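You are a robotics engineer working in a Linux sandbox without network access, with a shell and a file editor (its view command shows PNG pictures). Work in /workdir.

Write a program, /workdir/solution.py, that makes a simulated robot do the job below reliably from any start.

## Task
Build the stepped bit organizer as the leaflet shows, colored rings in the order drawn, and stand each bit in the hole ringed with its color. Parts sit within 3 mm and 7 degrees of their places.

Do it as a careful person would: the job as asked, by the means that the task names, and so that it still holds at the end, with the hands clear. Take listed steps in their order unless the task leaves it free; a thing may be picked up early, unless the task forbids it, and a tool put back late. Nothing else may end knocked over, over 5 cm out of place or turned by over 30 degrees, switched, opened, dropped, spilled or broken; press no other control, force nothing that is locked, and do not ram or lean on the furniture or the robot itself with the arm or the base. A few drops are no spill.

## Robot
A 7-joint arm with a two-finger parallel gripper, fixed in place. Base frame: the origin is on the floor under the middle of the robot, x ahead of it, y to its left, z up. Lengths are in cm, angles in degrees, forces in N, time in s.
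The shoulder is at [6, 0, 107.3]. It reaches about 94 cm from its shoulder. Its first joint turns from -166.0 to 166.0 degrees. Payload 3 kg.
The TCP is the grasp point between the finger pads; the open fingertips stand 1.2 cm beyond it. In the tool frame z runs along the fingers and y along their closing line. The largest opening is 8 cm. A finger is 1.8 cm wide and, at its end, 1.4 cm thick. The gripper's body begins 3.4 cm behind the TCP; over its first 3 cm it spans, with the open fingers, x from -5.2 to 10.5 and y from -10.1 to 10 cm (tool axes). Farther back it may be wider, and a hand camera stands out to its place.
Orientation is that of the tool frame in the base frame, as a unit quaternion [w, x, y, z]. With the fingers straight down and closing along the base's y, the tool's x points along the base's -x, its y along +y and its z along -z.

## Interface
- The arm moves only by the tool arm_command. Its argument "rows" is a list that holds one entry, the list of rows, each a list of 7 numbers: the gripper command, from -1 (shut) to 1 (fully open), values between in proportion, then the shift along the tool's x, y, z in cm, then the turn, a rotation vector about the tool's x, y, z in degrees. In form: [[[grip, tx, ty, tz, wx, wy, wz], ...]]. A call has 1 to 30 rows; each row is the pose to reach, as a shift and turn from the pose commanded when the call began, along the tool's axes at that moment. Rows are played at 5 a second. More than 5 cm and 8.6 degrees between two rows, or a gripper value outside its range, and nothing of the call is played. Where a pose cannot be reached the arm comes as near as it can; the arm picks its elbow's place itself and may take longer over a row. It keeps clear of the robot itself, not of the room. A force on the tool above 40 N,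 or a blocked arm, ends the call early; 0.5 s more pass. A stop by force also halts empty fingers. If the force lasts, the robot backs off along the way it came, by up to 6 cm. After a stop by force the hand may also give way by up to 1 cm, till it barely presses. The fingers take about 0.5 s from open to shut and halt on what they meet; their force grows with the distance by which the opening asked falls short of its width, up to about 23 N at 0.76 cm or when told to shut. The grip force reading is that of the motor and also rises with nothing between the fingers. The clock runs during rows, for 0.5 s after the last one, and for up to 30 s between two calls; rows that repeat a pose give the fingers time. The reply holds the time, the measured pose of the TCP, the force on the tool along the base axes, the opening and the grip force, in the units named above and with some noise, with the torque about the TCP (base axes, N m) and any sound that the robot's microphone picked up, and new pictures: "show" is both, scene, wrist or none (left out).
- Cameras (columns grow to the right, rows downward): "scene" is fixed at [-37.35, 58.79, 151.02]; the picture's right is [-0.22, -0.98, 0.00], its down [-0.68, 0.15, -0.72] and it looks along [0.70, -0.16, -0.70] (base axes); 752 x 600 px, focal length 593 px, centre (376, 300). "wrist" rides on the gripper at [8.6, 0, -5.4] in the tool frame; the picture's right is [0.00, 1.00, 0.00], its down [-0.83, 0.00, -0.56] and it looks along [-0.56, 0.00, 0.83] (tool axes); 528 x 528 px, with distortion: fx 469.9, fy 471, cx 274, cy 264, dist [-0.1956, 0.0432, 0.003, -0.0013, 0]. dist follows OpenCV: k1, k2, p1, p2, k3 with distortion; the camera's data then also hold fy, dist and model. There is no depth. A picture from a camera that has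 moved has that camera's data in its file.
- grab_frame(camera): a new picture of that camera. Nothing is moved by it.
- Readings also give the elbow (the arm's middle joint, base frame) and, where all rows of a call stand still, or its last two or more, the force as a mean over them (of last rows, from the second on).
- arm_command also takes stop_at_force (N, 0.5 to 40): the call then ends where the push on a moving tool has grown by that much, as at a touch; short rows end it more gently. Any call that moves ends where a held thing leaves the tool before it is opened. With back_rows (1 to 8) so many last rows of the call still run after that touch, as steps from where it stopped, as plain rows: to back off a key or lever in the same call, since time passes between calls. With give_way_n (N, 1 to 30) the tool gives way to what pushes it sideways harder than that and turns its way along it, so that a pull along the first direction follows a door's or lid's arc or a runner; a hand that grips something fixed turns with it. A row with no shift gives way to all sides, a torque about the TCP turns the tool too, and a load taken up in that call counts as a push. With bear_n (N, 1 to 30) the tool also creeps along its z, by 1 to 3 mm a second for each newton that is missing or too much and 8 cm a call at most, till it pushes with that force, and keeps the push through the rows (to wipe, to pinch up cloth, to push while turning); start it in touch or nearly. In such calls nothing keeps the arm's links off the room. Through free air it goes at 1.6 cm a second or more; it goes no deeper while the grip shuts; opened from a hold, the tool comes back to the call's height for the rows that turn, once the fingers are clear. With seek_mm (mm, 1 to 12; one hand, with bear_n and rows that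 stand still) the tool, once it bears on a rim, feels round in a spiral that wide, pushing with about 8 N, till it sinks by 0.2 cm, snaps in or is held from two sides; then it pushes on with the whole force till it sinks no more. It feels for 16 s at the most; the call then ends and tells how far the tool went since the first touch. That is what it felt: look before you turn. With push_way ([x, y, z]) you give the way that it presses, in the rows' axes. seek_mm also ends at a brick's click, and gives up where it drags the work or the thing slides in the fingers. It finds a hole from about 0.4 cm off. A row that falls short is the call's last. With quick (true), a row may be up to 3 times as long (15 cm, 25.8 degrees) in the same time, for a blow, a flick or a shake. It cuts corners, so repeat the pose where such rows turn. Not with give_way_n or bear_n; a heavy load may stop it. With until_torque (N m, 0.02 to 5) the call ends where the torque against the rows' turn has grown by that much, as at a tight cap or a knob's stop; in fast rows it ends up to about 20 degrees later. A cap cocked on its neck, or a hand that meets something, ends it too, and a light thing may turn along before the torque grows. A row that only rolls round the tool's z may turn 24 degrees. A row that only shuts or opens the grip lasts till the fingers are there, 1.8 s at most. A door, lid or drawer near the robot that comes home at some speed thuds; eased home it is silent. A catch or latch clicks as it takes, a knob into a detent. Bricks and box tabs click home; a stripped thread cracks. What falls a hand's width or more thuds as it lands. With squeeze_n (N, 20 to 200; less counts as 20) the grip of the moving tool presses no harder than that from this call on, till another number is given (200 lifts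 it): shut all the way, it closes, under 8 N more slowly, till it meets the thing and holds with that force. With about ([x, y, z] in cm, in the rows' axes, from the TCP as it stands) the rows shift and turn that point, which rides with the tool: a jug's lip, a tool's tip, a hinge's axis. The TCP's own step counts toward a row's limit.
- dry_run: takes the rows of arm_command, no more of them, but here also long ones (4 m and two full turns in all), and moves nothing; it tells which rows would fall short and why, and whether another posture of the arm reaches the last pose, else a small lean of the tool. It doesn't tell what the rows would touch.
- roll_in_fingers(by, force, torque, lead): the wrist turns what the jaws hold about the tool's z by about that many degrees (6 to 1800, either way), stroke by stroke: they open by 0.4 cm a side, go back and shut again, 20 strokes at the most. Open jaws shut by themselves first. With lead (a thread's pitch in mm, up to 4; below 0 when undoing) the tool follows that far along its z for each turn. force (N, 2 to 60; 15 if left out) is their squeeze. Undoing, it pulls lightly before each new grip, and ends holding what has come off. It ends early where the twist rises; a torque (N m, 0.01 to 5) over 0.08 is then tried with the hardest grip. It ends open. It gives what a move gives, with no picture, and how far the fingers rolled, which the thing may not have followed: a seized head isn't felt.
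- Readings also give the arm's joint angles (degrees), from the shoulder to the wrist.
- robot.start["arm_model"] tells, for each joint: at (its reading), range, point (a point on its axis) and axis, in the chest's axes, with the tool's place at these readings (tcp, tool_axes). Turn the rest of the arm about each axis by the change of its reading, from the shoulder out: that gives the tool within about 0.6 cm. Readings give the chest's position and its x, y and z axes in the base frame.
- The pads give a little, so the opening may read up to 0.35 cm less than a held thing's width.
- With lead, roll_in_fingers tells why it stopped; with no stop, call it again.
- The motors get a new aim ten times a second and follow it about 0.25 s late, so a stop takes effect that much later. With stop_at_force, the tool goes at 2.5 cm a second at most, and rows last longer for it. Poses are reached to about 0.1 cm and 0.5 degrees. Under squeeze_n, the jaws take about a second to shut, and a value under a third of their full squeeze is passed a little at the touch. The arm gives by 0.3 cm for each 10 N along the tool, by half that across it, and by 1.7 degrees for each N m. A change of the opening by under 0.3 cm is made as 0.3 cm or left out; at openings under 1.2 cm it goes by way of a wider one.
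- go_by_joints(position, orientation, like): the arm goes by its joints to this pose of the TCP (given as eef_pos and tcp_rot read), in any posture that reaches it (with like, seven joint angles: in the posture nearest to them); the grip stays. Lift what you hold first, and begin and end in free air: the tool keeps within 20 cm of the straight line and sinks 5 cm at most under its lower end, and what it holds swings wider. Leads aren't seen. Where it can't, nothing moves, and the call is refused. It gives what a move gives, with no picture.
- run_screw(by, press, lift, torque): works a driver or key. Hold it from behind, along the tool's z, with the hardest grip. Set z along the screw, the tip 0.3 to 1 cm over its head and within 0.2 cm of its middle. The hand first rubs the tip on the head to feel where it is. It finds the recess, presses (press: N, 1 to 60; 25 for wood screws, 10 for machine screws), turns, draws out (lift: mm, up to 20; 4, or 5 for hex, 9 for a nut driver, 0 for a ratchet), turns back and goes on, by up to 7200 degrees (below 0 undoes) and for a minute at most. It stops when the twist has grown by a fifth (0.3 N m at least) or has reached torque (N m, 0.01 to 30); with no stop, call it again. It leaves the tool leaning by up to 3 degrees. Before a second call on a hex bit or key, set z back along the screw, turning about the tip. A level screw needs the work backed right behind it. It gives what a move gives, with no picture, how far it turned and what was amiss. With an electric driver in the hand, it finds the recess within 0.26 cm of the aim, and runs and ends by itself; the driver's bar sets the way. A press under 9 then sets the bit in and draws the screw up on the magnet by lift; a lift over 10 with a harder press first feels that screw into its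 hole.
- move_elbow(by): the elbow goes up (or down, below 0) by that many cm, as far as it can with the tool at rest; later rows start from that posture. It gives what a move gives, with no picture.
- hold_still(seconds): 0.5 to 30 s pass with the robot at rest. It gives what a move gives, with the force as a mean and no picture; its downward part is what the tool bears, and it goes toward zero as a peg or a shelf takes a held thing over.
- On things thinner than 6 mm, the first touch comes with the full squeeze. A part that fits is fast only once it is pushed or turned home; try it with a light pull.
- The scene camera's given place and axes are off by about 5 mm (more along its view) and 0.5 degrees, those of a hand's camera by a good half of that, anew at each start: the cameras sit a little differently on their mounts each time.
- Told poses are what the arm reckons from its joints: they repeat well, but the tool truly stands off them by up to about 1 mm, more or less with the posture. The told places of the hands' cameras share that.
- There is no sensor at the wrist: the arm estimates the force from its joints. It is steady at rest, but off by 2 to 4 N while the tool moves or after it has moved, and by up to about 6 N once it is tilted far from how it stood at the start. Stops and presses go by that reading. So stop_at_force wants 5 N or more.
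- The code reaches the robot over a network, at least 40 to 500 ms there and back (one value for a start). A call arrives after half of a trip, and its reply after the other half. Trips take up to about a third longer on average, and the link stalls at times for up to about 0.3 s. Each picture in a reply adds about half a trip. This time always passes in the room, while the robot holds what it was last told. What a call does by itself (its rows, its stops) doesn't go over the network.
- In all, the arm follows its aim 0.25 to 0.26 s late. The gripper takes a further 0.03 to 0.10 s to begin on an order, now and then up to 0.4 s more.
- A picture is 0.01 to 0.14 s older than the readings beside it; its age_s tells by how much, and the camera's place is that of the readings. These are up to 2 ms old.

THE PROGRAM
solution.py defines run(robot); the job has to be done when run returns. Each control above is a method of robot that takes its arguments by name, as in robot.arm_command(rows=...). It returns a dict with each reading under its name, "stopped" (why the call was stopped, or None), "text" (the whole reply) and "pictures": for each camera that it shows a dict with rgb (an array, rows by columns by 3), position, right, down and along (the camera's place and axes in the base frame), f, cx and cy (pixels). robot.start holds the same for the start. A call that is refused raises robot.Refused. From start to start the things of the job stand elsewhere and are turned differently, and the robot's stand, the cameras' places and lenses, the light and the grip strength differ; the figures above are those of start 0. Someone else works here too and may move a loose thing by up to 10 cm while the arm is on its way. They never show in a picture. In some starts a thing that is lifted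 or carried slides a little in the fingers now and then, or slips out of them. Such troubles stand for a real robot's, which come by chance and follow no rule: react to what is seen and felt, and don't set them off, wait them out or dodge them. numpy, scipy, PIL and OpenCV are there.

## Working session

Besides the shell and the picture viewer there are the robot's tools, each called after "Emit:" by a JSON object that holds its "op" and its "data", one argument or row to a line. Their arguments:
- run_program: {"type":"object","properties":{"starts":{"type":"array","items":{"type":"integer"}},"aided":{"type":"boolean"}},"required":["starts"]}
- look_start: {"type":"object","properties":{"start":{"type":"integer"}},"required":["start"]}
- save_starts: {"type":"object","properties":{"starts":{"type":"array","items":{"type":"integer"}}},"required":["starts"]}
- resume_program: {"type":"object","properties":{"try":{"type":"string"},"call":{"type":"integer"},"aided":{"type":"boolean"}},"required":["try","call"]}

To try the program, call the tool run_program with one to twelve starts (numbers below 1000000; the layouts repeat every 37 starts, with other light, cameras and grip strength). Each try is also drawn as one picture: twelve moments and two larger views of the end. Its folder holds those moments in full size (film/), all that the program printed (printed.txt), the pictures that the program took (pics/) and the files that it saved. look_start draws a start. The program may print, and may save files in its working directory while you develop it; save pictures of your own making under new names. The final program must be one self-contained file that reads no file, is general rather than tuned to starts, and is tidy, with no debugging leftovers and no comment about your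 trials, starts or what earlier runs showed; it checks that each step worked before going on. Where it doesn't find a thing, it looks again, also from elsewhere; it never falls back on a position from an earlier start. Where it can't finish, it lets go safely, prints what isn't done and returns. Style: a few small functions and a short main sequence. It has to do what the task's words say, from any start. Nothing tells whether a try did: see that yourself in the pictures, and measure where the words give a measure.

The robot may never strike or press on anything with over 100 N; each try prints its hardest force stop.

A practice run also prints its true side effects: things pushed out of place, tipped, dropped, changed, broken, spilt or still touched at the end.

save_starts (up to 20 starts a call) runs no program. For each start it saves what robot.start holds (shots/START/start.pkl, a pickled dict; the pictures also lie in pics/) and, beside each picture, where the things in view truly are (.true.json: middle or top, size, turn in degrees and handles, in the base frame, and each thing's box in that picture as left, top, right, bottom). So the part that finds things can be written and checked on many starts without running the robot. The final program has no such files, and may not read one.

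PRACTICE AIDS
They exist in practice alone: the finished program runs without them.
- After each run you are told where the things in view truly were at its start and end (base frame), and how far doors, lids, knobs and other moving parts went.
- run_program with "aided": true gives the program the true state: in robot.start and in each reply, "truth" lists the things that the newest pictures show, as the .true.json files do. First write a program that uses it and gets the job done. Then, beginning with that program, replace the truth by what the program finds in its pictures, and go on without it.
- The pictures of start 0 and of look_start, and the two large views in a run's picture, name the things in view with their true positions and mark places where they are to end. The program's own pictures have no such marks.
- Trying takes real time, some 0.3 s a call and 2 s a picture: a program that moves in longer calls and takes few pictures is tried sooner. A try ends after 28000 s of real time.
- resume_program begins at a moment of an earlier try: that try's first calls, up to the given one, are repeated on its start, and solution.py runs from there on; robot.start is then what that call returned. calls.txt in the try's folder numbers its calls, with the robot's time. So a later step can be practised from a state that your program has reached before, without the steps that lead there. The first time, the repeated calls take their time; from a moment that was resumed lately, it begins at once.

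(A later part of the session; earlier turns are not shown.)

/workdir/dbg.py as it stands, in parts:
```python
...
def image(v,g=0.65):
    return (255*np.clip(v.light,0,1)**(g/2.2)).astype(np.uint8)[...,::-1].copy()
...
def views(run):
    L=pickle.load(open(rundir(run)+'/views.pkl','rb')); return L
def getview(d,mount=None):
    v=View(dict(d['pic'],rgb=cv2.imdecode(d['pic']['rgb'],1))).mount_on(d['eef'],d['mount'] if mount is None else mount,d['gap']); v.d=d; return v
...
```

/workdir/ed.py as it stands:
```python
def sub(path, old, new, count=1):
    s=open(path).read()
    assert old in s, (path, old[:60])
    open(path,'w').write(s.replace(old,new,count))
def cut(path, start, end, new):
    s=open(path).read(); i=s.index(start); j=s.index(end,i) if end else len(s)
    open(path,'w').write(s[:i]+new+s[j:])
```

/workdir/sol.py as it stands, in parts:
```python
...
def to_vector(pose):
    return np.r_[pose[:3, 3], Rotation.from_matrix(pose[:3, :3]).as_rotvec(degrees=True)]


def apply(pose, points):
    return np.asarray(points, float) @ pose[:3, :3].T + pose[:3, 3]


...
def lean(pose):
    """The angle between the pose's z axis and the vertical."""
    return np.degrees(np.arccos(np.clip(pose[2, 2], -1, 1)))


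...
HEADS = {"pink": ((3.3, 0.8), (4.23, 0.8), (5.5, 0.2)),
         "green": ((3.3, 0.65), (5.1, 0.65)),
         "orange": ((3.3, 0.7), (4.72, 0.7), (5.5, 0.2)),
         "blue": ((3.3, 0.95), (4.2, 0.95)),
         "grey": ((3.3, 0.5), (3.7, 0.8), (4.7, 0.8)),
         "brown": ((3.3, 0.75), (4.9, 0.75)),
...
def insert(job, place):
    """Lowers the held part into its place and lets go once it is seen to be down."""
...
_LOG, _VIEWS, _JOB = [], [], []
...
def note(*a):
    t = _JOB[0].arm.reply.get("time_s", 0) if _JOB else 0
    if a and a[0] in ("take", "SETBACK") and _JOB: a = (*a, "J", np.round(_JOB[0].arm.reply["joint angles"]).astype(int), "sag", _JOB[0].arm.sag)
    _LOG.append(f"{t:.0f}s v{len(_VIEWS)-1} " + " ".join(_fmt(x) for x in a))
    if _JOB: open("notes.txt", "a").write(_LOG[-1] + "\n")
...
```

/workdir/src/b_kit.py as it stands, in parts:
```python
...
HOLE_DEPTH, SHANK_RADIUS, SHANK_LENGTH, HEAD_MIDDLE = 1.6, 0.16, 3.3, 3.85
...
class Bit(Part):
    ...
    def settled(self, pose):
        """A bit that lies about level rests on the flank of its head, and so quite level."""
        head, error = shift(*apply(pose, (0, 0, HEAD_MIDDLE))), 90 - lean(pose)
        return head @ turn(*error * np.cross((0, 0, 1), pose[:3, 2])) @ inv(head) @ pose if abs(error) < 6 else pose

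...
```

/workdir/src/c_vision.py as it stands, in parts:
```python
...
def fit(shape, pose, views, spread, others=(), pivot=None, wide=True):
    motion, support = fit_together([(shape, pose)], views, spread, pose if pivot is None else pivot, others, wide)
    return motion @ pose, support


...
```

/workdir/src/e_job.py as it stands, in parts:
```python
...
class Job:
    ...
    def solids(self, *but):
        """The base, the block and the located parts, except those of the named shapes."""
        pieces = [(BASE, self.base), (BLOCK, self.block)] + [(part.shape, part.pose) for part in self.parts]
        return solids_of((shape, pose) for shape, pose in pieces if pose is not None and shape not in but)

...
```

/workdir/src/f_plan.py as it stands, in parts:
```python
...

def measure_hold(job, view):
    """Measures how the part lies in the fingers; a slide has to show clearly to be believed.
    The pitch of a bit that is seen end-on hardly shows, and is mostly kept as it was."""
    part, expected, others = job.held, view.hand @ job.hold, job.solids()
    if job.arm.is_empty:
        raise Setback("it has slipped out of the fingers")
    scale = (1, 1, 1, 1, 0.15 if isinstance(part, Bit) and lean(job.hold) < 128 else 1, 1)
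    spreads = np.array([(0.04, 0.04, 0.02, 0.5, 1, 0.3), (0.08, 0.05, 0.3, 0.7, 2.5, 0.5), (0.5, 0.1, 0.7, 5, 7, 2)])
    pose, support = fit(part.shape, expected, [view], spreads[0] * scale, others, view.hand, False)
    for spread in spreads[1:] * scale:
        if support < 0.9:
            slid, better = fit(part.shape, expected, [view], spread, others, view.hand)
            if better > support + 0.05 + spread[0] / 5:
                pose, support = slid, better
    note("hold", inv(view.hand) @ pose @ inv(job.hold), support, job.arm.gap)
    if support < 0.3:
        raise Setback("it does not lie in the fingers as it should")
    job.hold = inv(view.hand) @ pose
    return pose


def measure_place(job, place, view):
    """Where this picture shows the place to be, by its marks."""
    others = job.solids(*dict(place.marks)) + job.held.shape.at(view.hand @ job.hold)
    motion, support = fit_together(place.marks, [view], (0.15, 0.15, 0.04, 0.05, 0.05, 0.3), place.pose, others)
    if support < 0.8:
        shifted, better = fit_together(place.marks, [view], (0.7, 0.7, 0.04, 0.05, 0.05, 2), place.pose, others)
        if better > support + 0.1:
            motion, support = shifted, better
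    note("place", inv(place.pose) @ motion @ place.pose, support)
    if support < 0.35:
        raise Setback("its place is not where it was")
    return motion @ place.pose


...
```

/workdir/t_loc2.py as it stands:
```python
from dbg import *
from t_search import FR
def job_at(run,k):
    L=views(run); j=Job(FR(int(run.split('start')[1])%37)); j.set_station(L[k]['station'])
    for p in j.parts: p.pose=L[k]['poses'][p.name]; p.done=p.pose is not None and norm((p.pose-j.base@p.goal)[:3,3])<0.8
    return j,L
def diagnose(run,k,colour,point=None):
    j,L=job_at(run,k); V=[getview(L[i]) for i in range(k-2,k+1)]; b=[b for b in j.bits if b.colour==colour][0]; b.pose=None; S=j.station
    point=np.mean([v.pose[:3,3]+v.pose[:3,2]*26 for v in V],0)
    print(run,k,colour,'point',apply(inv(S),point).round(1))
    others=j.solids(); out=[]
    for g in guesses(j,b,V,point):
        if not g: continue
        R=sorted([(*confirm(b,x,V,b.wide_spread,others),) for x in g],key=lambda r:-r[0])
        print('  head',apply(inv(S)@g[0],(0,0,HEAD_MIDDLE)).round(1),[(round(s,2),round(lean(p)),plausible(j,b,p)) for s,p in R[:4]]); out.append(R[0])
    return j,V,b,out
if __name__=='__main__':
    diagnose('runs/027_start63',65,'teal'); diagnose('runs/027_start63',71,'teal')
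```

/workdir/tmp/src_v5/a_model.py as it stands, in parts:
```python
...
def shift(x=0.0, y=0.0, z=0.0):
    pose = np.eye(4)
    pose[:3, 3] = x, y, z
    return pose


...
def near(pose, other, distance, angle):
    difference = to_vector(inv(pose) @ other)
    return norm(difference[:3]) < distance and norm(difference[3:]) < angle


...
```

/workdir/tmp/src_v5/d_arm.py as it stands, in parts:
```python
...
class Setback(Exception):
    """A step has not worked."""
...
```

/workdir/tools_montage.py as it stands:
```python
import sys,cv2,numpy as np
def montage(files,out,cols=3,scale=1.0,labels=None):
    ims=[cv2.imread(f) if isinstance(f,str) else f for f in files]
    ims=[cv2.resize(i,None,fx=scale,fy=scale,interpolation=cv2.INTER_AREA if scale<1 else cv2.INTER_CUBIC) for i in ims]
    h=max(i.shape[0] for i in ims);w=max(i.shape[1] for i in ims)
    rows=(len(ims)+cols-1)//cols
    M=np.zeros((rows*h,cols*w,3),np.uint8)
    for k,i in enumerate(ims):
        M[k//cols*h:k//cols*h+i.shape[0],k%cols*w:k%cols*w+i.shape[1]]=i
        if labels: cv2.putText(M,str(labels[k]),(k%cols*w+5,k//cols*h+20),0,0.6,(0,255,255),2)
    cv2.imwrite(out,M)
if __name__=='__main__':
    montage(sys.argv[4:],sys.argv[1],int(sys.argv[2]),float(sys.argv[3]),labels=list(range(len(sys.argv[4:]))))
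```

```bash
cd /workdir; n=$(grep -n "take blue" runs/028_start27/notes.txt | head -1 | cut -d: -f1); tail -n +$n runs/028_start27/notes.txt | grep -v " place " | head -75 | cut -c1-210
```

```text
594s v95 take blue bit [ 24.32 -11.48   2.75 155.94   0.06  89.7 ] 3.30 8.20 [-27.54  -3.97  -1.    80.18 -61.52  80.18] J [ 66  40 -41 123 -72  36 -35] sag 8.93
603s v96 hold [ 0.04  0.02 -0.14 -0.04 -0.03  0.01] 0.89 1.76
631s v99 locate blue bit 0.51 [-27.3   -3.96  -0.99  77.85 -65.    81.99]
648s v100 inspect blue bit 0.57 [ 0.01  0.05 -0.02  0.41 -0.12 -0.  ]
648s v100 take blue bit [ -26.36   -8.07   -0.12 -127.58   97.87   23.92] 2.70 8.80 [   4.35   -4.65    1.6    -0.      0.   -120.05] J [ 86  27 -12 134  60  -6 -44] sag 6.01
658s v101 hold [ 0.01  0.01 -0.18 -0.02 -0.01  0.  ] 0.75 1.76
669s v102 hold [-0.23 -0.01  0.2  -0.74  0.04 -0.34] 0.71 1.76
672s v103 hold [-0.    0.    0.   -0.02 -0.   -0.01] 0.70 1.76
672s v103 line up [ 0.02  0.03 -0.   -0.13 -0.06 -0.04] [0.02 0.03 0.  ]
674s v103 touch [ 0.01  0.01  1.41 -0.17 -0.09 -0.06]
682s v104 hold [ 0.02 -0.    0.35  0.01  0.01  0.  ] 0.29 1.76
682s v104 SETBACK install blue bit it does not lie in the fingers as it should [   4.03   -5.35    7.34 -111.54  -64.49  -72.1 ] J [  64   27  -27  131 -154   39    1] sag 5.08
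689s v106 hold [-0.01 -0.02 -0.01  0.06 -0.01  0.01] 0.24 1.76
716s v109 track [ 0.05  0.    0.01 -0.   -0.   -0.05] 0.79
724s v110 ELBOW [52.5, 36.3, -54.0, 85.9, 26.8, 82.7, -16.2] [25.1, 25.9, -16.5, 86.9, 6.5, 78.3, -4.2] 2.58 [ 0.02 -0.   -0.03  0.07 -0.11  0.06]
728s v111 track [ 0.01 -0.   -0.    0.   -0.    0.  ] 0.90
744s v114 locate blue bit 0.52 [-27.71  -3.77  -0.98  79.6  -64.16  82.43]
756s v115 inspect blue bit 0.54 [-0.01  0.01 -0.05  0.23  0.18 -0.  ]
756s v115 take blue bit [ -26.64   -7.82   -0.13 -128.98   96.78   24.67] 3.30 8.80 [   4.39   -4.65    1.6    -0.      0.   -120.1 ] J [ 78  25 -13 140  -1  -9   7] sag 2.68
765s v116 hold [ 0.01  0.01 -0.13 -0.02 -0.03  0.  ] 0.75 1.76
776s v117 hold [-0.2  -0.    0.18 -0.86  0.02 -0.31] 0.70 1.76
779s v118 hold [-0.    0.    0.   -0.02 -0.   -0.01] 0.71 1.76
779s v118 line up [0.02 0.01 0.06 0.19 0.   0.15] [0.02 0.01 0.06]
781s v118 touch [ 0.09 -0.01  1.4   0.15 -0.01  0.01]
789s v119 hold [ 0.02 -0.01  0.37  0.02  0.01 -0.01] 0.27 1.76
789s v119 SETBACK install blue bit it does not lie in the fingers as it should [   3.94   -5.47    7.24 -111.68  -64.21  -72.11] J [  45   24   -9  132 -153   43   -7] sag 0.58
796s v121 hold [-0.01 -0.   -0.11  0.    0.01 -0.01] 0.43 1.76
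800s v122 hold [ 0.51 -0.   -0.19  0.41  0.04  0.09] 0.66 1.76
800s v122 line up [-0.    0.01  0.62 -0.23 -0.02  0.24] [0.   0.01 0.62]
802s v123 hold [ 0.  0. -0.  0.  0.  0.] 0.66 1.76
802s v123 line up [-0.01  0.02  0.01 -0.23 -0.03  0.24] [0.01 0.02 0.01]
804s v123 touch [-0.01 -0.09  1.7  -0.48  0.15  0.03]
811s v124 hold [ 0.01  0.01  0.   -0.01  0.   -0.  ] 0.48 1.76
811s v124 down [-0.14  0.    1.51  0.12  0.32 -0.19] [0.7, -2.0, -0.1]
816s v125 hold [ 0. -0. -0. -0.  0. -0.] 0.47 1.76
820s v126 hold [ 0.    0.    0.   -0.01  0.   -0.  ] 0.50 1.76
820s v126 line up [ 0.    0.01  0.01  0.08  0.2  -0.04] [0.   0.01 0.01]
822s v126 touch [-0.09  0.02  1.24  0.03  0.29 -0.06]
830s v127 hold [-0.    0.01 -0.   -0.01 -0.    0.01] 0.15 1.76
860s v131 locate blue bit 0.71 [-26.66  -7.69   2.33 -68.81 166.16   0.06]
883s v132 inspect blue bit 0.70 [-0.01 -0.02  0.    0.13  0.19  0.  ]
883s v132 take blue bit [ -26.63   -8.2    -0.15 -110.55  110.57   29.43] 3.30 1.27 [ -27.55   -3.94   -0.15   63.51 -110.     99.35] J [ 89  29 -15 141  31 -17   0] sag 5.56
889s v132 GRIP None [-0.   -0.01 -0.    0.1   0.04 -0.03] [2.8, -0.3, 2.3] 1.76
901s v132 STOP the arm fell short [0.1, 1.9, 1.0]
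901s v132 SETBACK install blue bit the arm fell short [-27.67  -3.2    2.91 112.84 -86.99  50.23] J [ 66  83 -15  24  15 123   0] sag 0.15
903s v133 STOP the arm fell short [-0.6, 1.7, 0.2]
903s v133 SETBACK free_hand the arm fell short [-27.65  -3.16   3.16 112.84 -86.99  50.23] J [ 66  82 -14  25  15 122   0] sag 0.02
905s v134 STOP the arm fell short [-0.4, 1.5, -0.5]
905s v134 SETBACK free_hand the arm fell short [-27.66  -3.11   3.26 112.84 -86.99  50.23] J [ 66  81 -14  26  14 122   0] sag 0.14
916s v136 track [ 0.01 -0.    0.01 -0.   -0.    0.03] 0.79
926s v138 track [-0.01 -0.   -0.    0.   -0.    0.01] 0.90
933s v139 inspect blue bit 0.27 [-0.03  0.02 -0.01  0.25 -0.05 -0.  ]
933s v139 take blue bit [ -26.45   -7.92   -0.27 -126.01   96.05   33.3 ] 2.70 8.20 [   4.4    -4.65    1.6    -0.      0.   -120.06] J [ 37  34  38 136  56 -27 -55] sag 6.09
943s v140 hold [ 0.03  0.01 -0.16 -0.02  0.05  0.01] 0.59 1.78
953s v141 hold [ 0.02 -0.    0.01  0.01  0.    0.  ] 0.52 1.78
957s v142 hold [-0. -0. -0.  0.  0. -0.] 0.45 1.78
957s v142 line up [-0.    0.   -0.01  0.06 -0.11  0.05] [0.   0.   0.01]
959s v142 touch [-0.03 -0.04  1.74  0.05 -0.02  0.11]
966s v143 hold [-0.02 -0.01 -0.01  0.01 -0.   -0.  ] 0.47 1.76
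966s v143 down [ 0.06 -0.01  1.59 -0.07 -0.05 -0.02] [1.8, -0.8, -0.5]
971s v144 hold [-0. -0. -0. -0.  0. -0.] 0.51 1.76
974s v145 hold [ 0.   -0.   -0.    0.01  0.    0.  ] 0.44 1.76
974s v145 line up [-0.05  0.   -0.03 -0.06 -0.07 -0.05] [0.05 0.   0.03]
976s v145 touch [-0.08 -0.1   1.58 -0.09 -0.07 -0.09]
984s v146 hold [-0.01  0.   -0.    0.   -0.    0.01] 0.39 1.76
984s v146 down [-0.11  0.01  1.43  0.05  0.28  0.11] [1.3, -0.5, 1.5]
988s v147 hold [-0.01  0.   -0.01 -0.01  0.   -0.  ] 0.36 1.76
992s v148 hold [ 0.   -0.   -0.    0.01  0.    0.  ] 0.43 1.76
992s v148 line up [ 0.   -0.08 -0.03 -0.23 -0.12  0.01] [0.   0.08 0.03]
996s v148 touch [-0.17  0.03  1.38  0.03  0.4  -0.03]
1004s v149 hold [ 0.02  0.01  0.15 -0.02  0.   -0.01] 0.49 1.78
1004s v149 down [-0.24  0.1  -0.28  0.24  0.03 -0.23] [0.3, -1.8, 1.9]
1008s v150 inspect blue bit 0.07 [ 0.02  0.08 -0.   -0.08 -0.01  0.  ]
1008s v150 SETBACK install blue bit it is not where it was [   1.63   -9.57    7.04 -107.06  -61.69  -77.96] J [  99   38  -53  139 -148   42   18] sag 15.44
1012s v151 ELBOW [99.4, 38.3, -53.2, 139.3, -147.9, 42.4, 18.1] [56.0, 22.0, -14.3, 142.3, -149.6, 55.3, -3.9] 1.86 [ 0.   -0.01  0.01 -0.16  0.01  0.07]
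```

View /workdir/runs/028_start27/film.png

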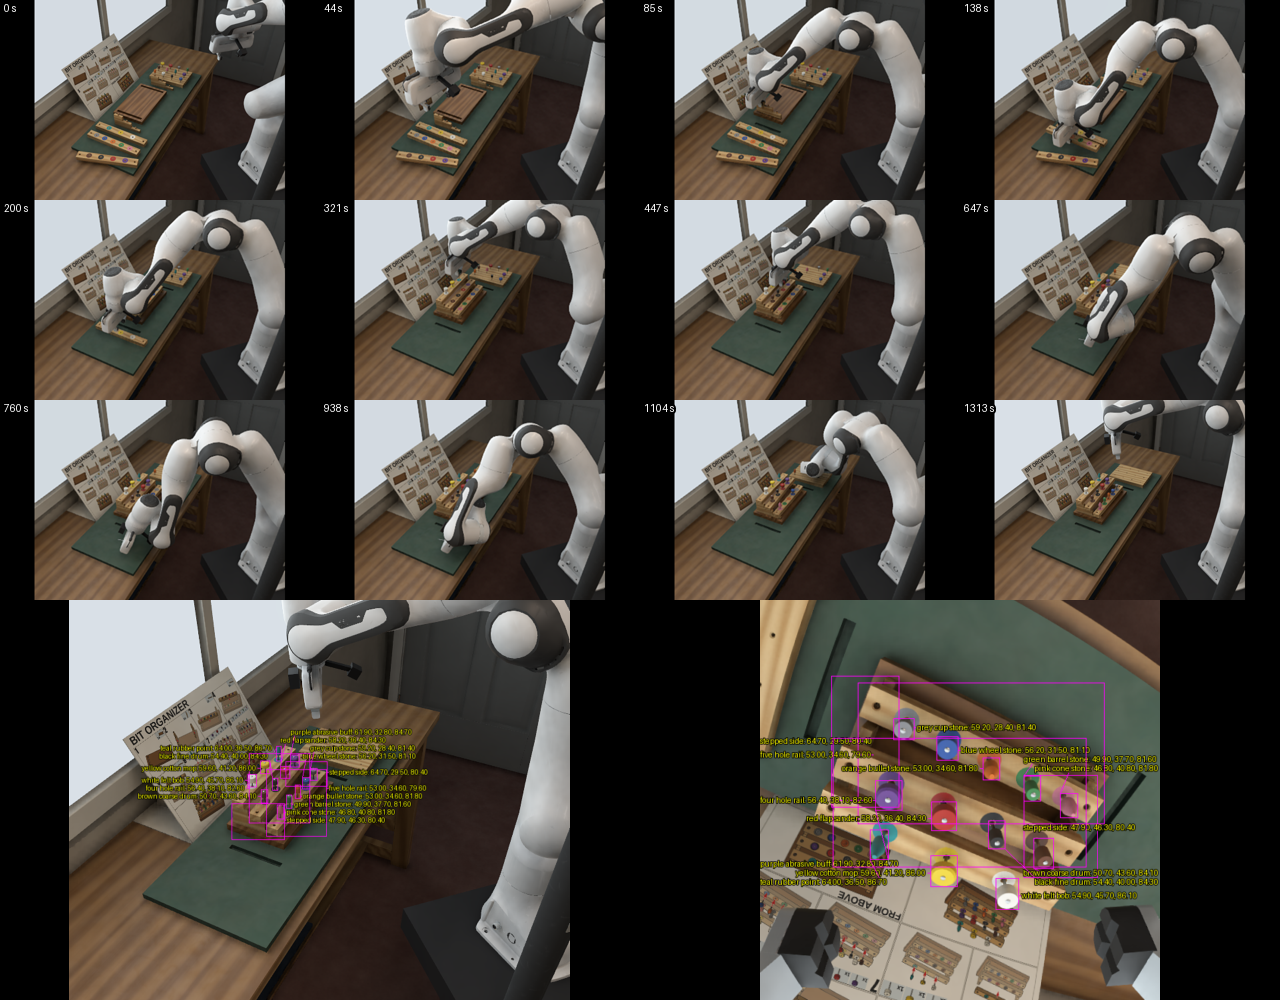

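```bash
cd /workdir && cat > t_endon.py <<'E'
from dbg import *
def truth(d,key):
    t=[t for t in (d['truth'] or []) if t['name'].startswith(key)]
    return t[0] if t else None
if __name__=='__main__':
  for run in sorted(glob.glob(sys.argv[1])):
    L=views(run); S=L[-1]['station']; last=None
    for k,d in enumerate(L[:-1]):
        t=truth(d,'four hole')
        if t and d['held'] is None and k>40 and (last is None or abs(t['centre'][2]-last)>0.1): print(run,k,'RAIL z',t['centre'][2],t.get('tilt')); last=t['centre'][2]
        if d['held'] and 'bit' in d['held'] and lean(d['hold'])<128:
            c=d['held'].split()[0]; t=truth(d,c); n=L[k+1]; hold=n['hold'] if n['held']==d['held'] else d['hold']
            hand=getview(d).hand; p=hand@hold
            if t: 
                e=hand[:3,:3].T@(np.array(t['centre'])-apply(p,(0,0,HEADS[c][-1][0]/2)))
                pe=p[:3,:3].T@(np.array(t['centre'])-apply(p,(0,0,HEADS[c][-1][0]/2)))
                print(run[-2:],k,c,'est lean',round(lean(p),1),'true',t.get('tilt'),'centre err in bit frame',pe.round(2))
E
python t_endon.py 'runs/028_*'; python - <<'E'
import sys; sys.path.insert(0,'/workdir')
from t_endon import *
L=views('/workdir/runs/028_start27'); print(truth(L[102],'blue'))
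E
```

```text
runs/028_start27 41 RAIL z 82.0 0
27 83 pink est lean 0.4 true 2 centre err in bit frame [-0.1  -0.04  0.08]
27 88 pink est lean 90.1 true 90 centre err in bit frame [-0.03 -0.04 -0.12]
27 89 pink est lean 0.3 true 0 centre err in bit frame [-0.03  0.02 -0.04]
27 90 pink est lean 0.2 true 0 centre err in bit frame [-0.1   0.04 -0.05]
27 91 pink est lean 0.2 true 1 centre err in bit frame [-0.07  0.04 -0.09]
27 96 blue est lean 0.4 true 1 centre err in bit frame [ 0.03 -0.07  0.05]
27 101 blue est lean 89.9 true 92 centre err in bit frame [-0.   -0.   -0.13]
27 102 blue est lean 0.7 true 2 centre err in bit frame [ 0.05 -0.06  0.17]
27 103 blue est lean 0.1 true 2 centre err in bit frame [ 0.04 -0.07  0.23]
27 104 blue est lean 0.1 true 19 centre err in bit frame [ 0.4  -0.05  0.4 ]
27 105 blue est lean 0.1 true 19 centre err in bit frame [ 0.39 -0.05  0.31]
27 106 blue est lean 0.2 true 19 centre err in bit frame [ 0.47 -0.11  0.38]
27 107 blue est lean 0.2 true 19 centre err in bit frame [ 0.47 -0.11  0.39]
27 116 blue est lean 90.1 true 92 centre err in bit frame [ 0.05 -0.01 -0.08]
27 117 blue est lean 0.8 true 1 centre err in bit frame [ 0.01 -0.04  0.19]
27 118 blue est lean 0.2 true 2 centre err in bit frame [ 0.08 -0.03  0.26]
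27 119 blue est lean 0.1 true 20 centre err in bit frame [ 0.49 -0.08  0.39]
27 120 blue est lean 0.1 true 20 centre err in bit frame [ 0.49 -0.07  0.39]
27 121 blue est lean 0.1 true 20 centre err in bit frame [ 0.39 -0.09  0.3 ]
27 122 blue est lean 0.2 true 20 centre err in bit frame [ 0.44 -0.01 -0.26]
27 123 blue est lean 0.2 true 20 centre err in bit frame [ 0.36 -0.07 -0.25]
27 124 blue est lean 0.3 true 33 centre err in bit frame [ 0.7  -0.02  0.  ]
27 125 blue est lean 0.2 true 33 centre err in bit frame [ 0.7   0.01 -0.05]
27 126 blue est lean 0.2 true 33 centre err in bit frame [ 0.67 -0.05 -0.05]
27 127 blue est lean 0.2 true 64 centre err in bit frame [ 1.19 -0.04  0.53]
27 128 blue est lean 0.2 true 64 centre err in bit frame [ 1.19 -0.04  0.53]
27 140 blue est lean 101.5 true 92 centre err in bit frame [-0.48 -0.02 -0.14]
27 141 blue est lean 0.1 true 10 centre err in bit frame [-0.45 -0.08 -0.15]
27 142 blue est lean 0.1 true 10 centre err in bit frame [-0.5   0.02 -0.17]
27 143 blue est lean 0.1 true 17 centre err in bit frame [-0.68 -0.04 -0.01]
27 144 blue est lean 0.1 true 17 centre err in bit frame [-0.67 -0.05 -0.04]
27 145 blue est lean 0.1 true 17 centre err in bit frame [-0.68  0.02 -0.04]
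27 146 blue est lean 0.3 true 24 centre err in bit frame [-0.85 -0.02  0.04]
27 147 blue est lean 0.2 true 24 centre err in bit frame [-0.91 -0.02  0.12]
27 148 blue est lean 0.3 true 24 centre err in bit frame [-0.91  0.02  0.06]
27 149 blue est lean 0.2 true 42 centre err in bit frame [-1.43 -0.08  0.43]
27 156 blue est lean 60.8 true 59 centre err in bit frame [-0.14 -0.04 -0.08]
27 157 blue est lean 0.7 true 2 centre err in bit frame [-0.16 -0.02  0.08]
27 158 blue est lean 0.3 true 3 centre err in bit frame [-0.15 -0.01  0.05]
27 159 blue est lean 0.3 true 1 centre err in bit frame [-0.03 -0.    0.06]
runs/028_start27 160 RAIL z 82.6 3
27 162 grey est lean 0.3 true 1 centre err in bit frame [-0.02 -0.01  0.27]
27 167 grey est lean 90.6 true 91 centre err in bit frame [-0.06 -0.02 -0.09]
27 168 grey est lean 0.6 true 1 centre err in bit frame [-0.13 -0.02  0.04]
27 169 grey est lean 0.3 true 1 centre err in bit frame [-0.02  0.05  0.  ]
27 170 grey est lean 0.3 true 1 centre err in bit frame [-0.01  0.04  0.05]
runs/028_start57 41 RAIL z 82.0 0
57 83 pink est lean 0.4 true 1 centre err in bit frame [ 0.04 -0.19  0.19]
57 88 pink est lean 90.0 true 90 centre err in bit frame [-0.03  0.08 -0.16]
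57 89 pink est lean 0.2 true 0 centre err in bit frame [ 0.07 -0.1  -0.07]
57 90 pink est lean 0.1 true 0 centre err in bit frame [ 0.02 -0.13 -0.05]
57 91 pink est lean 0.4 true 2 centre err in bit frame [-0.02 -0.07 -0.36]
57 92 pink est lean 1.7 true 2 centre err in bit frame [-0.02 -0.08 -0.24]
57 93 pink est lean 0.1 true 0 centre err in bit frame [ 0.   -0.11 -0.18]
57 94 pink est lean 0.1 true 1 centre err in bit frame [-0.   -0.12 -0.21]
57 99 blue est lean 0.4 true 0 centre err in bit frame [ 0.09 -0.08 -0.03]
57 104 blue est lean 90.5 true 92 centre err in bit frame [-0.04  0.04 -0.04]
57 105 blue est lean 0.2 true 1 centre err in bit frame [ 0.05 -0.1   0.01]
57 106 blue est lean 0.2 true 1 centre err in bit frame [ 0.03 -0.11 -0.06]
57 107 blue est lean 0.2 true 2 centre err in bit frame [ 0.02 -0.14 -0.09]
57 110 grey est lean 0.2 true 0 centre err in bit frame [ 0.11  0.12 -3.21]
runs/028_start66 41 RAIL z 82.0 0
66 64 purple est lean 0.4 true 2 centre err in bit frame [0.01 0.01 0.05]
66 69 purple est lean 90.0 true 90 centre err in bit frame [ 0.02  0.03 -0.02]
66 70 purple est lean 0.1 true 1 centre err in bit frame [-0.01 -0.02 -0.08]
66 71 purple est lean 0.1 true 0 centre err in bit frame [-0.07 -0.05 -0.04]
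66 72 purple est lean 0.1 true 0 centre err in bit frame [-0.1  -0.05 -0.07]
66 90 pink est lean 0.6 true 2 centre err in bit frame [ 0.   -0.    0.04]
66 95 pink est lean 90.1 true 90 centre err in bit frame [-0.05 -0.03  0.05]
66 96 pink est lean 0.2 true 0 centre err in bit frame [ 0.04  0.02 -0.04]
66 97 pink est lean 0.2 true 0 centre err in bit frame [ 0.01 -0.03 -0.03]
66 98 pink est lean 0.2 true 1 centre err in bit frame [ 0.01  0.08 -0.03]
66 104 blue est lean 0.7 true 1 centre err in bit frame [ 0.01  0.04 -0.01]
66 105 blue est lean 82.9 true 92 centre err in bit frame [-8.62 -2.35  0.02]
66 114 blue est lean 90.1 true 92 centre err in bit frame [ 0.01  0.09 -0.05]
66 115 blue est lean 56.3 true 88 centre err in bit frame [-17.74  11.54   2.4 ]
66 139 grey est lean 0.2 true 2 centre err in bit frame [-0.04  0.01  0.06]
66 144 grey est lean 90.1 true 90 centre err in bit frame [-0.03  0.   -0.11]
66 145 grey est lean 1.6 true 1 centre err in bit frame [ 0.05 -0.02  0.09]
66 146 grey est lean 0.2 true 0 centre err in bit frame [ 0.01 -0.    0.17]
66 147 grey est lean 0.2 true 0 centre err in bit frame [0.07 0.   0.15]
{'name': 'blue wheel stone', 'centre': [51.5, 30.4, 87.7], 'size': [1.9, 1.9, 4.3], 'yaw': 0.0, 'tilt': 2, 'foot_top_z': [85.6, 89.9]}
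```

```bash
cd /workdir && awk '$1+0>=1012 && $1+0<=1125' runs/028_start27/notes.txt | cut -c1-200; python - <<'E'
from t_endon import *
L=views('/workdir/runs/028_start27'); S=L[-1]['station']
for k in range(150,163):
    print(k,L[k]['t'],to_vector(inv(S)@getview(L[k]).hand).round(1),[(truth(L[k],n) or {}).get('centre') for n in ('four hole','purple','five hole')])
idx=[154,155,156,157,158,159,160,161]
montage([image(getview(L[i])) for i in idx],'/workdir/tmp/m.png',4,0.75,labels=idx)
E
```

```text
1012s v151 ELBOW [99.4, 38.3, -53.2, 139.3, -147.9, 42.4, 18.1] [56.0, 22.0, -14.3, 142.3, -149.6, 55.3, -3.9] 1.86 [ 0.   -0.01  0.01 -0.16  0.01  0.07]
1031s v154 locate blue bit 0.54 [  6.    -1.4    2.42  30.42 -57.15  65.28]
1054s v155 inspect blue bit 0.59 [-0.03  0.02  0.01  0.2   0.35  0.  ]
1054s v155 take blue bit [   4.59   -4.47    4.89   90.   -152.47   -8.12] 3.30 7.40 [   4.41   -4.59    1.6    -0.      0.   -119.92] J [ 40  22 -10 120  16  37   3] sag 2.30
1064s v156 hold [-0.04  0.01 -0.01 -0.01 -0.03  0.  ] 0.74 1.76
1075s v157 hold [-0.14 -0.01  0.12 -0.42 -0.35 -0.17] 0.93 1.76
1075s v157 place [ 0.05  0.02  0.03 -0.   -0.    0.03] 0.90
1078s v158 hold [-0.    0.01  0.   -0.01  0.    0.  ] 0.58 1.76
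1078s v158 line up [-0.06  0.06 -0.02  0.25  0.11  0.14] [0.06 0.06 0.02]
1080s v158 touch [-0.1   0.01  1.46  0.13  0.13  0.16]
1088s v159 hold [-0.01  0.    0.03 -0.   -0.04 -0.  ] 0.86 1.76
1088s v159 down [-0.11  0.02 -0.12  0.21  0.21 -0.19] [0.9, -0.8, 6.0]
1093s v160 inspect blue bit 0.76 [-0.02 -0.01 -0.    0.04 -0.28  0.  ]
1093s v160 seated? [   0.      0.03    0.03   -0.28   -0.21 -120.  ]
1098s v161 inspect grey bit 0.75 [-0.   -0.03  0.   -0.02  0.05 -0.  ]
1098s v161 take grey bit [  34.11   -6.27    2.88 -148.49  -19.55  -85.65] 3.00 9.28 [-27.61  -3.73  -1.14  80.18 -61.52  80.18] J [  36   40  -22  110 -106   31  -30] sag 3.10
1107s v162 hold [-0.01 -0.02 -0.01  0.04  0.   -0.01] 0.65 1.48
150 1008.1 [   1.6   -9.6    7.  -107.   -61.8  -77.9] [[56.3, 37.9, 82.0], [61.7, 32.4, 83.7], [53.0, 34.6, 79.6]]
151 1009.5 [   1.6   -9.6    7.  -107.   -61.8  -77.9] [[56.3, 37.9, 82.0], [61.7, 32.4, 83.7], [53.0, 34.6, 79.6]]
152 1022.5 [   2.1   -7.1   14.9   69.3 -157.9    5.3] [[56.3, 37.9, 82.0], [61.7, 32.4, 83.7], [53.0, 34.6, 79.6]]
153 1026.9 [   4.8   -7.9   14.9  131.  -115.2    9.4] [[56.3, 37.9, 82.0], [61.7, 32.4, 83.7], [53.0, 34.6, 79.6]]
154 1031.4 [  7.3  -6.4  14.9 170.4 -50.2  12.5] [[56.3, 37.9, 82.0], [61.7, 32.4, 83.7], [53.0, 34.6, 79.6]]
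155 1054.4 [   5.1   -4.8   10.4   90.1 -152.8   -8.4] [[56.3, 37.9, 82.0], [61.7, 32.4, 83.7], [53.0, 34.6, 79.6]]
156 1063.7 [   4.6   -4.5    8.1   90.2 -152.6   -8.3] [[56.4, 38.1, 82.6], [61.9, 32.8, 84.7], [53.1, 34.6, 79.6]]
157 1074.7 [   2.    -8.7   13.  -117.1  -67.8  -67.4] [[56.4, 38.1, 82.6], [61.9, 32.8, 84.7], [53.1, 34.6, 79.6]]
158 1078.2 [   4.2   -5.1    8.4 -116.2  -67.7  -67.6] [[56.4, 38.1, 82.6], [61.9, 32.8, 84.7], [53.1, 34.6, 79.6]]
159 1088.0 [   4.2   -5.     5.9 -116.3  -67.3  -67.9] [[56.4, 38.1, 82.6], [61.9, 32.7, 84.7], [53.1, 34.7, 79.6]]
160 1092.8 [   1.8   -9.3    8.4 -116.4  -67.4  -67.5] [[56.4, 38.1, 82.6], [61.9, 32.7, 84.7], [53.1, 34.7, 79.6]]
161 1098.3 [  29.5   -7.5    5.4 -148.4  -19.9  -85.2] [[56.4, 38.1, 82.6], [61.9, 32.7, 84.7], [53.1, 34.7, 79.6]]
162 1107.4 [  34.1   -6.2    5.9 -148.4  -19.9  -85.2] [[56.4, 38.1, 82.6], [61.9, 32.7, 84.7], [53.1, 34.7, 79.6]]
```

View /workdir/tmp/m.png

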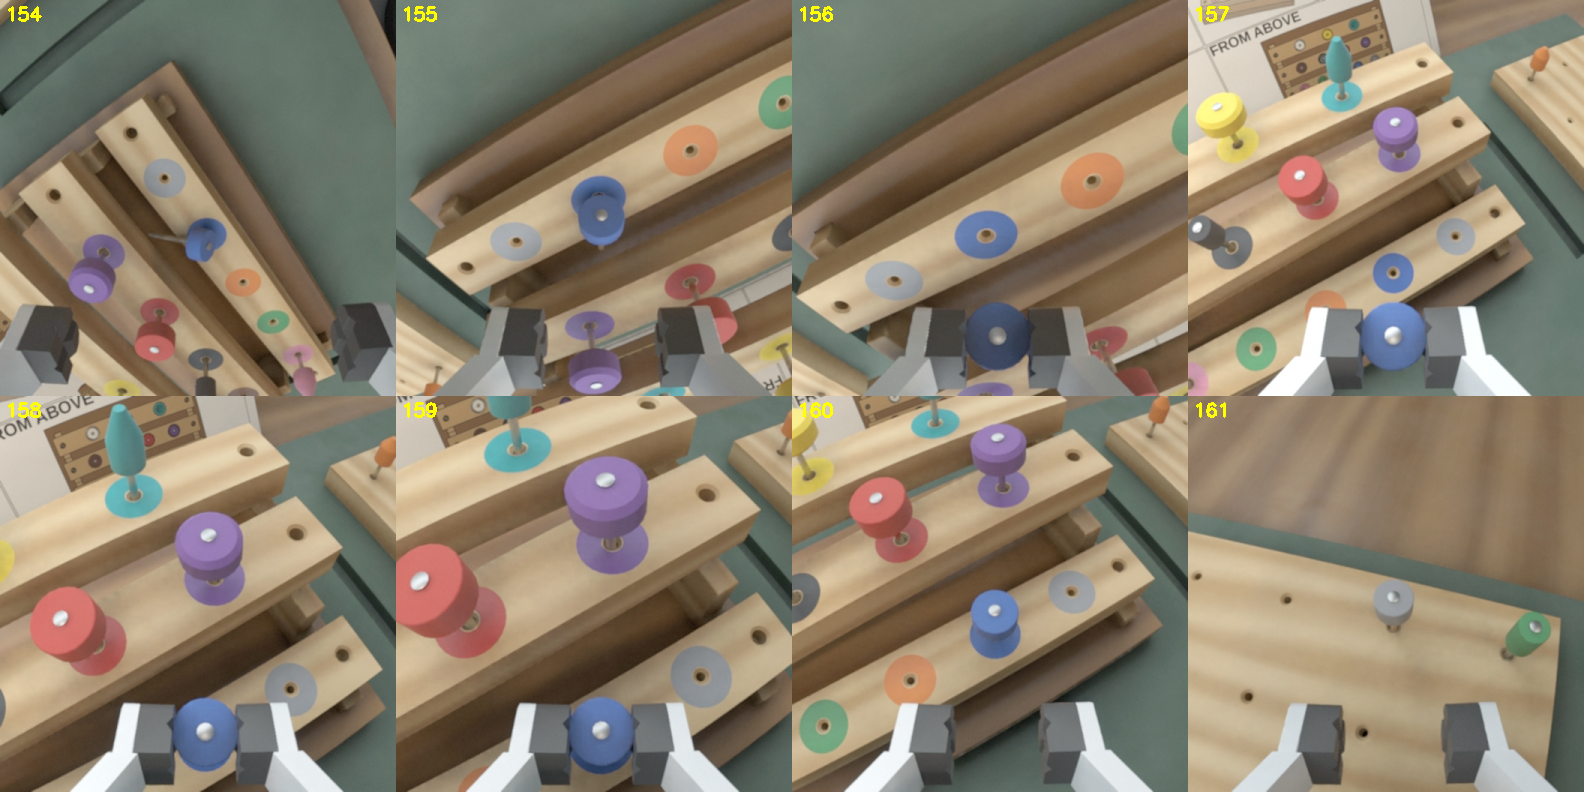

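```bash
cd /workdir && python - <<'E'
from ed import *
A,B,C,D,E_,F=['src/'+n for n in ('a_model.py','b_kit.py','c_vision.py','d_arm.py','e_job.py','f_plan.py')]
sub(B,'''        """A bit that lies about level rests on the flank of its head, and so quite level."""
        head, error = shift(*apply(pose, (0, 0, HEAD_MIDDLE))), 90 - lean(pose)''','''        """A bit that lies about level rests on the flank of its head, with the shank a degree up."""
        head, error = shift(*apply(pose, (0, 0, HEAD_MIDDLE))), 91 - lean(pose)''')
cut(F,'def measure_hold(','def measure_place(','''def measure_hold(job, view):
    """Measures how the part lies in the fingers; a slide has to show clearly to be believed.
    The pitch of a bit that is seen end-on only shows once it has changed by much."""
    part, expected, others = job.held, view.hand @ job.hold, job.solids()
    if job.arm.is_empty:
        raise Setback("it has slipped out of the fingers")
    spreads = np.array([(0.04, 0.04, 0.02, 0.5, 1, 0.3), (0.08, 0.05, 0.3, 0.7, 2.5, 0.5), (0.5, 0.1, 0.7, 5, 7, 2)])
    if isinstance(part, Bit) and lean(job.hold) < 128:
        spreads = np.vstack([spreads * (1, 1, 1, 0.4, 0.15, 1), (0.5, 0.1, 0.4, 1, 18, 1)])
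    pose, support = fit(part.shape, expected, [view], spreads[0], others, view.hand, False)
    for spread, enough in zip(spreads[1:], (0.9, 0.9, 0.65)):
        if support < enough:
            slid, better = fit(part.shape, expected, [view], spread, others, view.hand)
            if better > support + 0.05 + spread[0] / 5:
                pose, support = slid, better
    note("hold", inv(view.hand) @ pose @ inv(job.hold), support, job.arm.gap)
    if support > 0.3:
        job.hold = inv(view.hand) @ pose
    if support <= 0.3 or not near(pose, expected, 5, 12):
        raise Setback("it does not lie in the fingers as it should")
    return pose


''')
E
./build.sh; cat > t_endon2.py <<'E'
from t_loc2 import *
from t_endon import truth
for run in sorted(glob.glob('runs/02[578]_*')):
    L=views(run); j=None; out=[]
    for k,d in enumerate(L[:-1]):
        if d['held'] and 'bit' in d['held'] and lean(d['hold'])<128:
            if j is None:
                j,_=job_at(run,k); j.held=[p for p in j.parts if p.name==d['held']][0]; j.hold=h0=d['hold']; out=[f"{run[5:]} {k} {d['held']} pitch {180-lean(h0):.0f}:"]
            v=getview(d); t=truth(d,j.held.colour); flag=''
            try: measure_hold(j,v)
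            except Setback: flag='!'
            out.append(f"{to_vector(j.hold@inv(h0))[4]:.0f}/{sol._LOG[-1].split(']')[1].split()[0]}{flag}"+(f"[{lean(v.hand@j.hold):.0f}:{t['tilt']}]" if t else ''))
        elif j is not None:
            j=None
            if any('!' in o or abs(float(o.split('/')[0]))>2.5 for o in out[1:]) or '028' in run: print(' '.join(out)[:330])
E
time python t_endon2.py
```

```text
025_start23 116 black bit pitch 72: -0/0.68[90:91] -0/0.62[0:0] -0/0.72[0:0] -3/0.96[3:2]
025_start26 108 red bit pitch 72: 0/0.86[91:91] -3/0.71[3:1] -3/0.79[0:2] -3/0.68[1:1]
025_start27 60 white bit pitch 66: -0/0.83[91:91] -0/0.76[1:1] -0/0.85[5:5] -0/0.74[5:7] -0/0.71[5:7] -0/0.78[5:7] -0/0.71[5:10] -0/0.66[6:11] -0/0.68[6:11] -0/0.66[6:13] 6/0.81[0:14] 6/0.76[1:14] 6/0.60[1:16] 6/0.62[1:17] 6/0.60[1:17] 6/0.56[1:24] 6/0.52[1:24] 6/0.51[1:24] 6/0.36[1:38] 6/0.28![1:38]
025_start27 161 grey bit pitch 72: 0/0.56[91:90] 0/0.89[1:2] 0/0.97[3:4] 1/0.77[4:5] 2/0.89[6:6] 2/0.88[9:9] 2/0.72[12:18] 2/0.68[11:17] 2/0.79[12:18] 2/0.84[12:25] 10/0.81[20:25] 10/0.92[19:24] 10/0.71[19:32] 10/0.76[19:31] 10/0.76[19:31] 10/0.74[19:31] 10/0.70[19:31]
027_start57 162 green bit pitch 72: 5/0.79 3/0.86 3/0.87 3/0.71 -1/0.81 -1/0.82 -1/0.98
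027_start60 150 orange bit pitch 60: 0/0.76 0/0.41 -6/0.69 -6/0.80
027_start66 57 white bit pitch 66: -0/0.70 -0/0.79 -0/0.79 -0/0.65 -0/0.68 -0/0.66 -0/0.70 -0/0.66 -0/0.70 -0/0.68 -0/0.39 -18/0.89! -18/0.89 -29/0.87
027_start66 147 brown bit pitch 66: 1/0.74 0/0.90 0/0.86 0/0.66 9/0.89 9/0.77 9/0.72 9/0.73 9/0.72 9/0.60 9/0.59 9/0.60 9/0.48 9/0.47 9/0.46 6/0.68 -23/0.70! -24/0.74 -34/0.79 -34/0.84 -34/0.81 -34/0.79
027_start66 180 brown bit pitch 72: -0/0.51 -2/0.74 -3/0.78 -3/0.83
027_start66 196 black bit pitch 72: 0/0.68 0/0.60 -7/0.72 -6/0.72
028_start27 83 pink bit pitch 60: -0/0.77[0:2]
028_start27 88 pink bit pitch 72: -0/0.82[90:90] -0/0.71[0:0] -0/0.79[0:0] -0/0.84[0:1]
028_start27 96 blue bit pitch 60: -0/0.89[0:1]
028_start27 101 blue bit pitch 66: -0/0.74[90:92] 0/0.71[0:2] 0/0.71[1:2] 8/0.60[8:19] 8/0.58[8:19] -19/0.75![20:19] -19/0.77[20:19]
028_start27 116 blue bit pitch 66: -0/0.75[90:92] 0/0.70[1:1] -0/0.72[0:2] 9/0.59[9:20] 9/0.53[9:20] 9/0.60[9:20] 9/0.70[9:20] 9/0.72[9:20] 9/0.49[9:33] 9/0.46[9:33] 9/0.51[9:33] 9/0.28![9:64] 9/0.28![9:64]
028_start27 140 blue bit pitch 72: 11/0.86[91:92] 11/0.93[11:10] 11/0.85[11:10] 11/0.72[11:17] 11/0.93[11:17] 11/0.77[11:17] 11/0.74[11:24] 11/0.79[11:24] 11/0.73[11:24] 11/0.78[11:42]
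028_start27 156 blue bit pitch 60: -0/0.86[61:59] -0/0.90[1:2] -0/0.67[0:3] -0/0.78[0:1]
028_start27 162 grey bit pitch 60: 0/0.65[0:1]
028_start27 167 grey bit pitch 72: -1/0.68[91:91] -1/0.79[1:1] -1/0.85[0:1] -1/0.94[0:1]
028_start57 83 pink bit pitch 60: 0/0.90[0:1]
028_start57 88 pink bit pitch 72: 0/0.91[90:90] 0/0.85[0:0] 0/0.70[0:0] -0/0.86[0:2] -2/0.85[2:2] -2/0.80[0:0] -2/0.94[0:1]
028_start57 99 blue bit pitch 60: -0/0.95[0:0]
028_start57 104 blue bit pitch 72: -0/0.93[90:92] 12/0.79![12:1] 12/0.76[12:1] 12/0.71[12:2]
028_start57 110 grey bit pitch 60: -0/0.24![0:0]
028_start66 64 purple bit pitch 60: -0/0.85[0:2]
028_start66 69 purple bit pitch 72: 0/0.84[90:90] -0/0.86[0:1] -0/0.87[0:0] -0/0.84[0:0]
028_start66 90 pink bit pitch 60: -0/0.75[1:2]
028_start66 95 pink bit pitch 66: -0/0.66[90:90] -0/0.85[0:0] -0/0.86[0:0] -0/0.86[1:1]
028_start66 104 blue bit pitch 60: 0/0.93[1:1] 0/0.00![83:92]
028_start66 114 blue bit pitch 72: -0/0.67[90:92] -0/0.00![56:88]
028_start66 139 grey bit pitch 60: -0/0.79[0:2]
028_start66 144 grey bit pitch 72: -0/0.49[90:90] -1/0.88[2:1] -1/0.76[0:0] -1/0.97[0:0]
real	0m49.112s
user	1m31.429s
sys	0m3.066s
```

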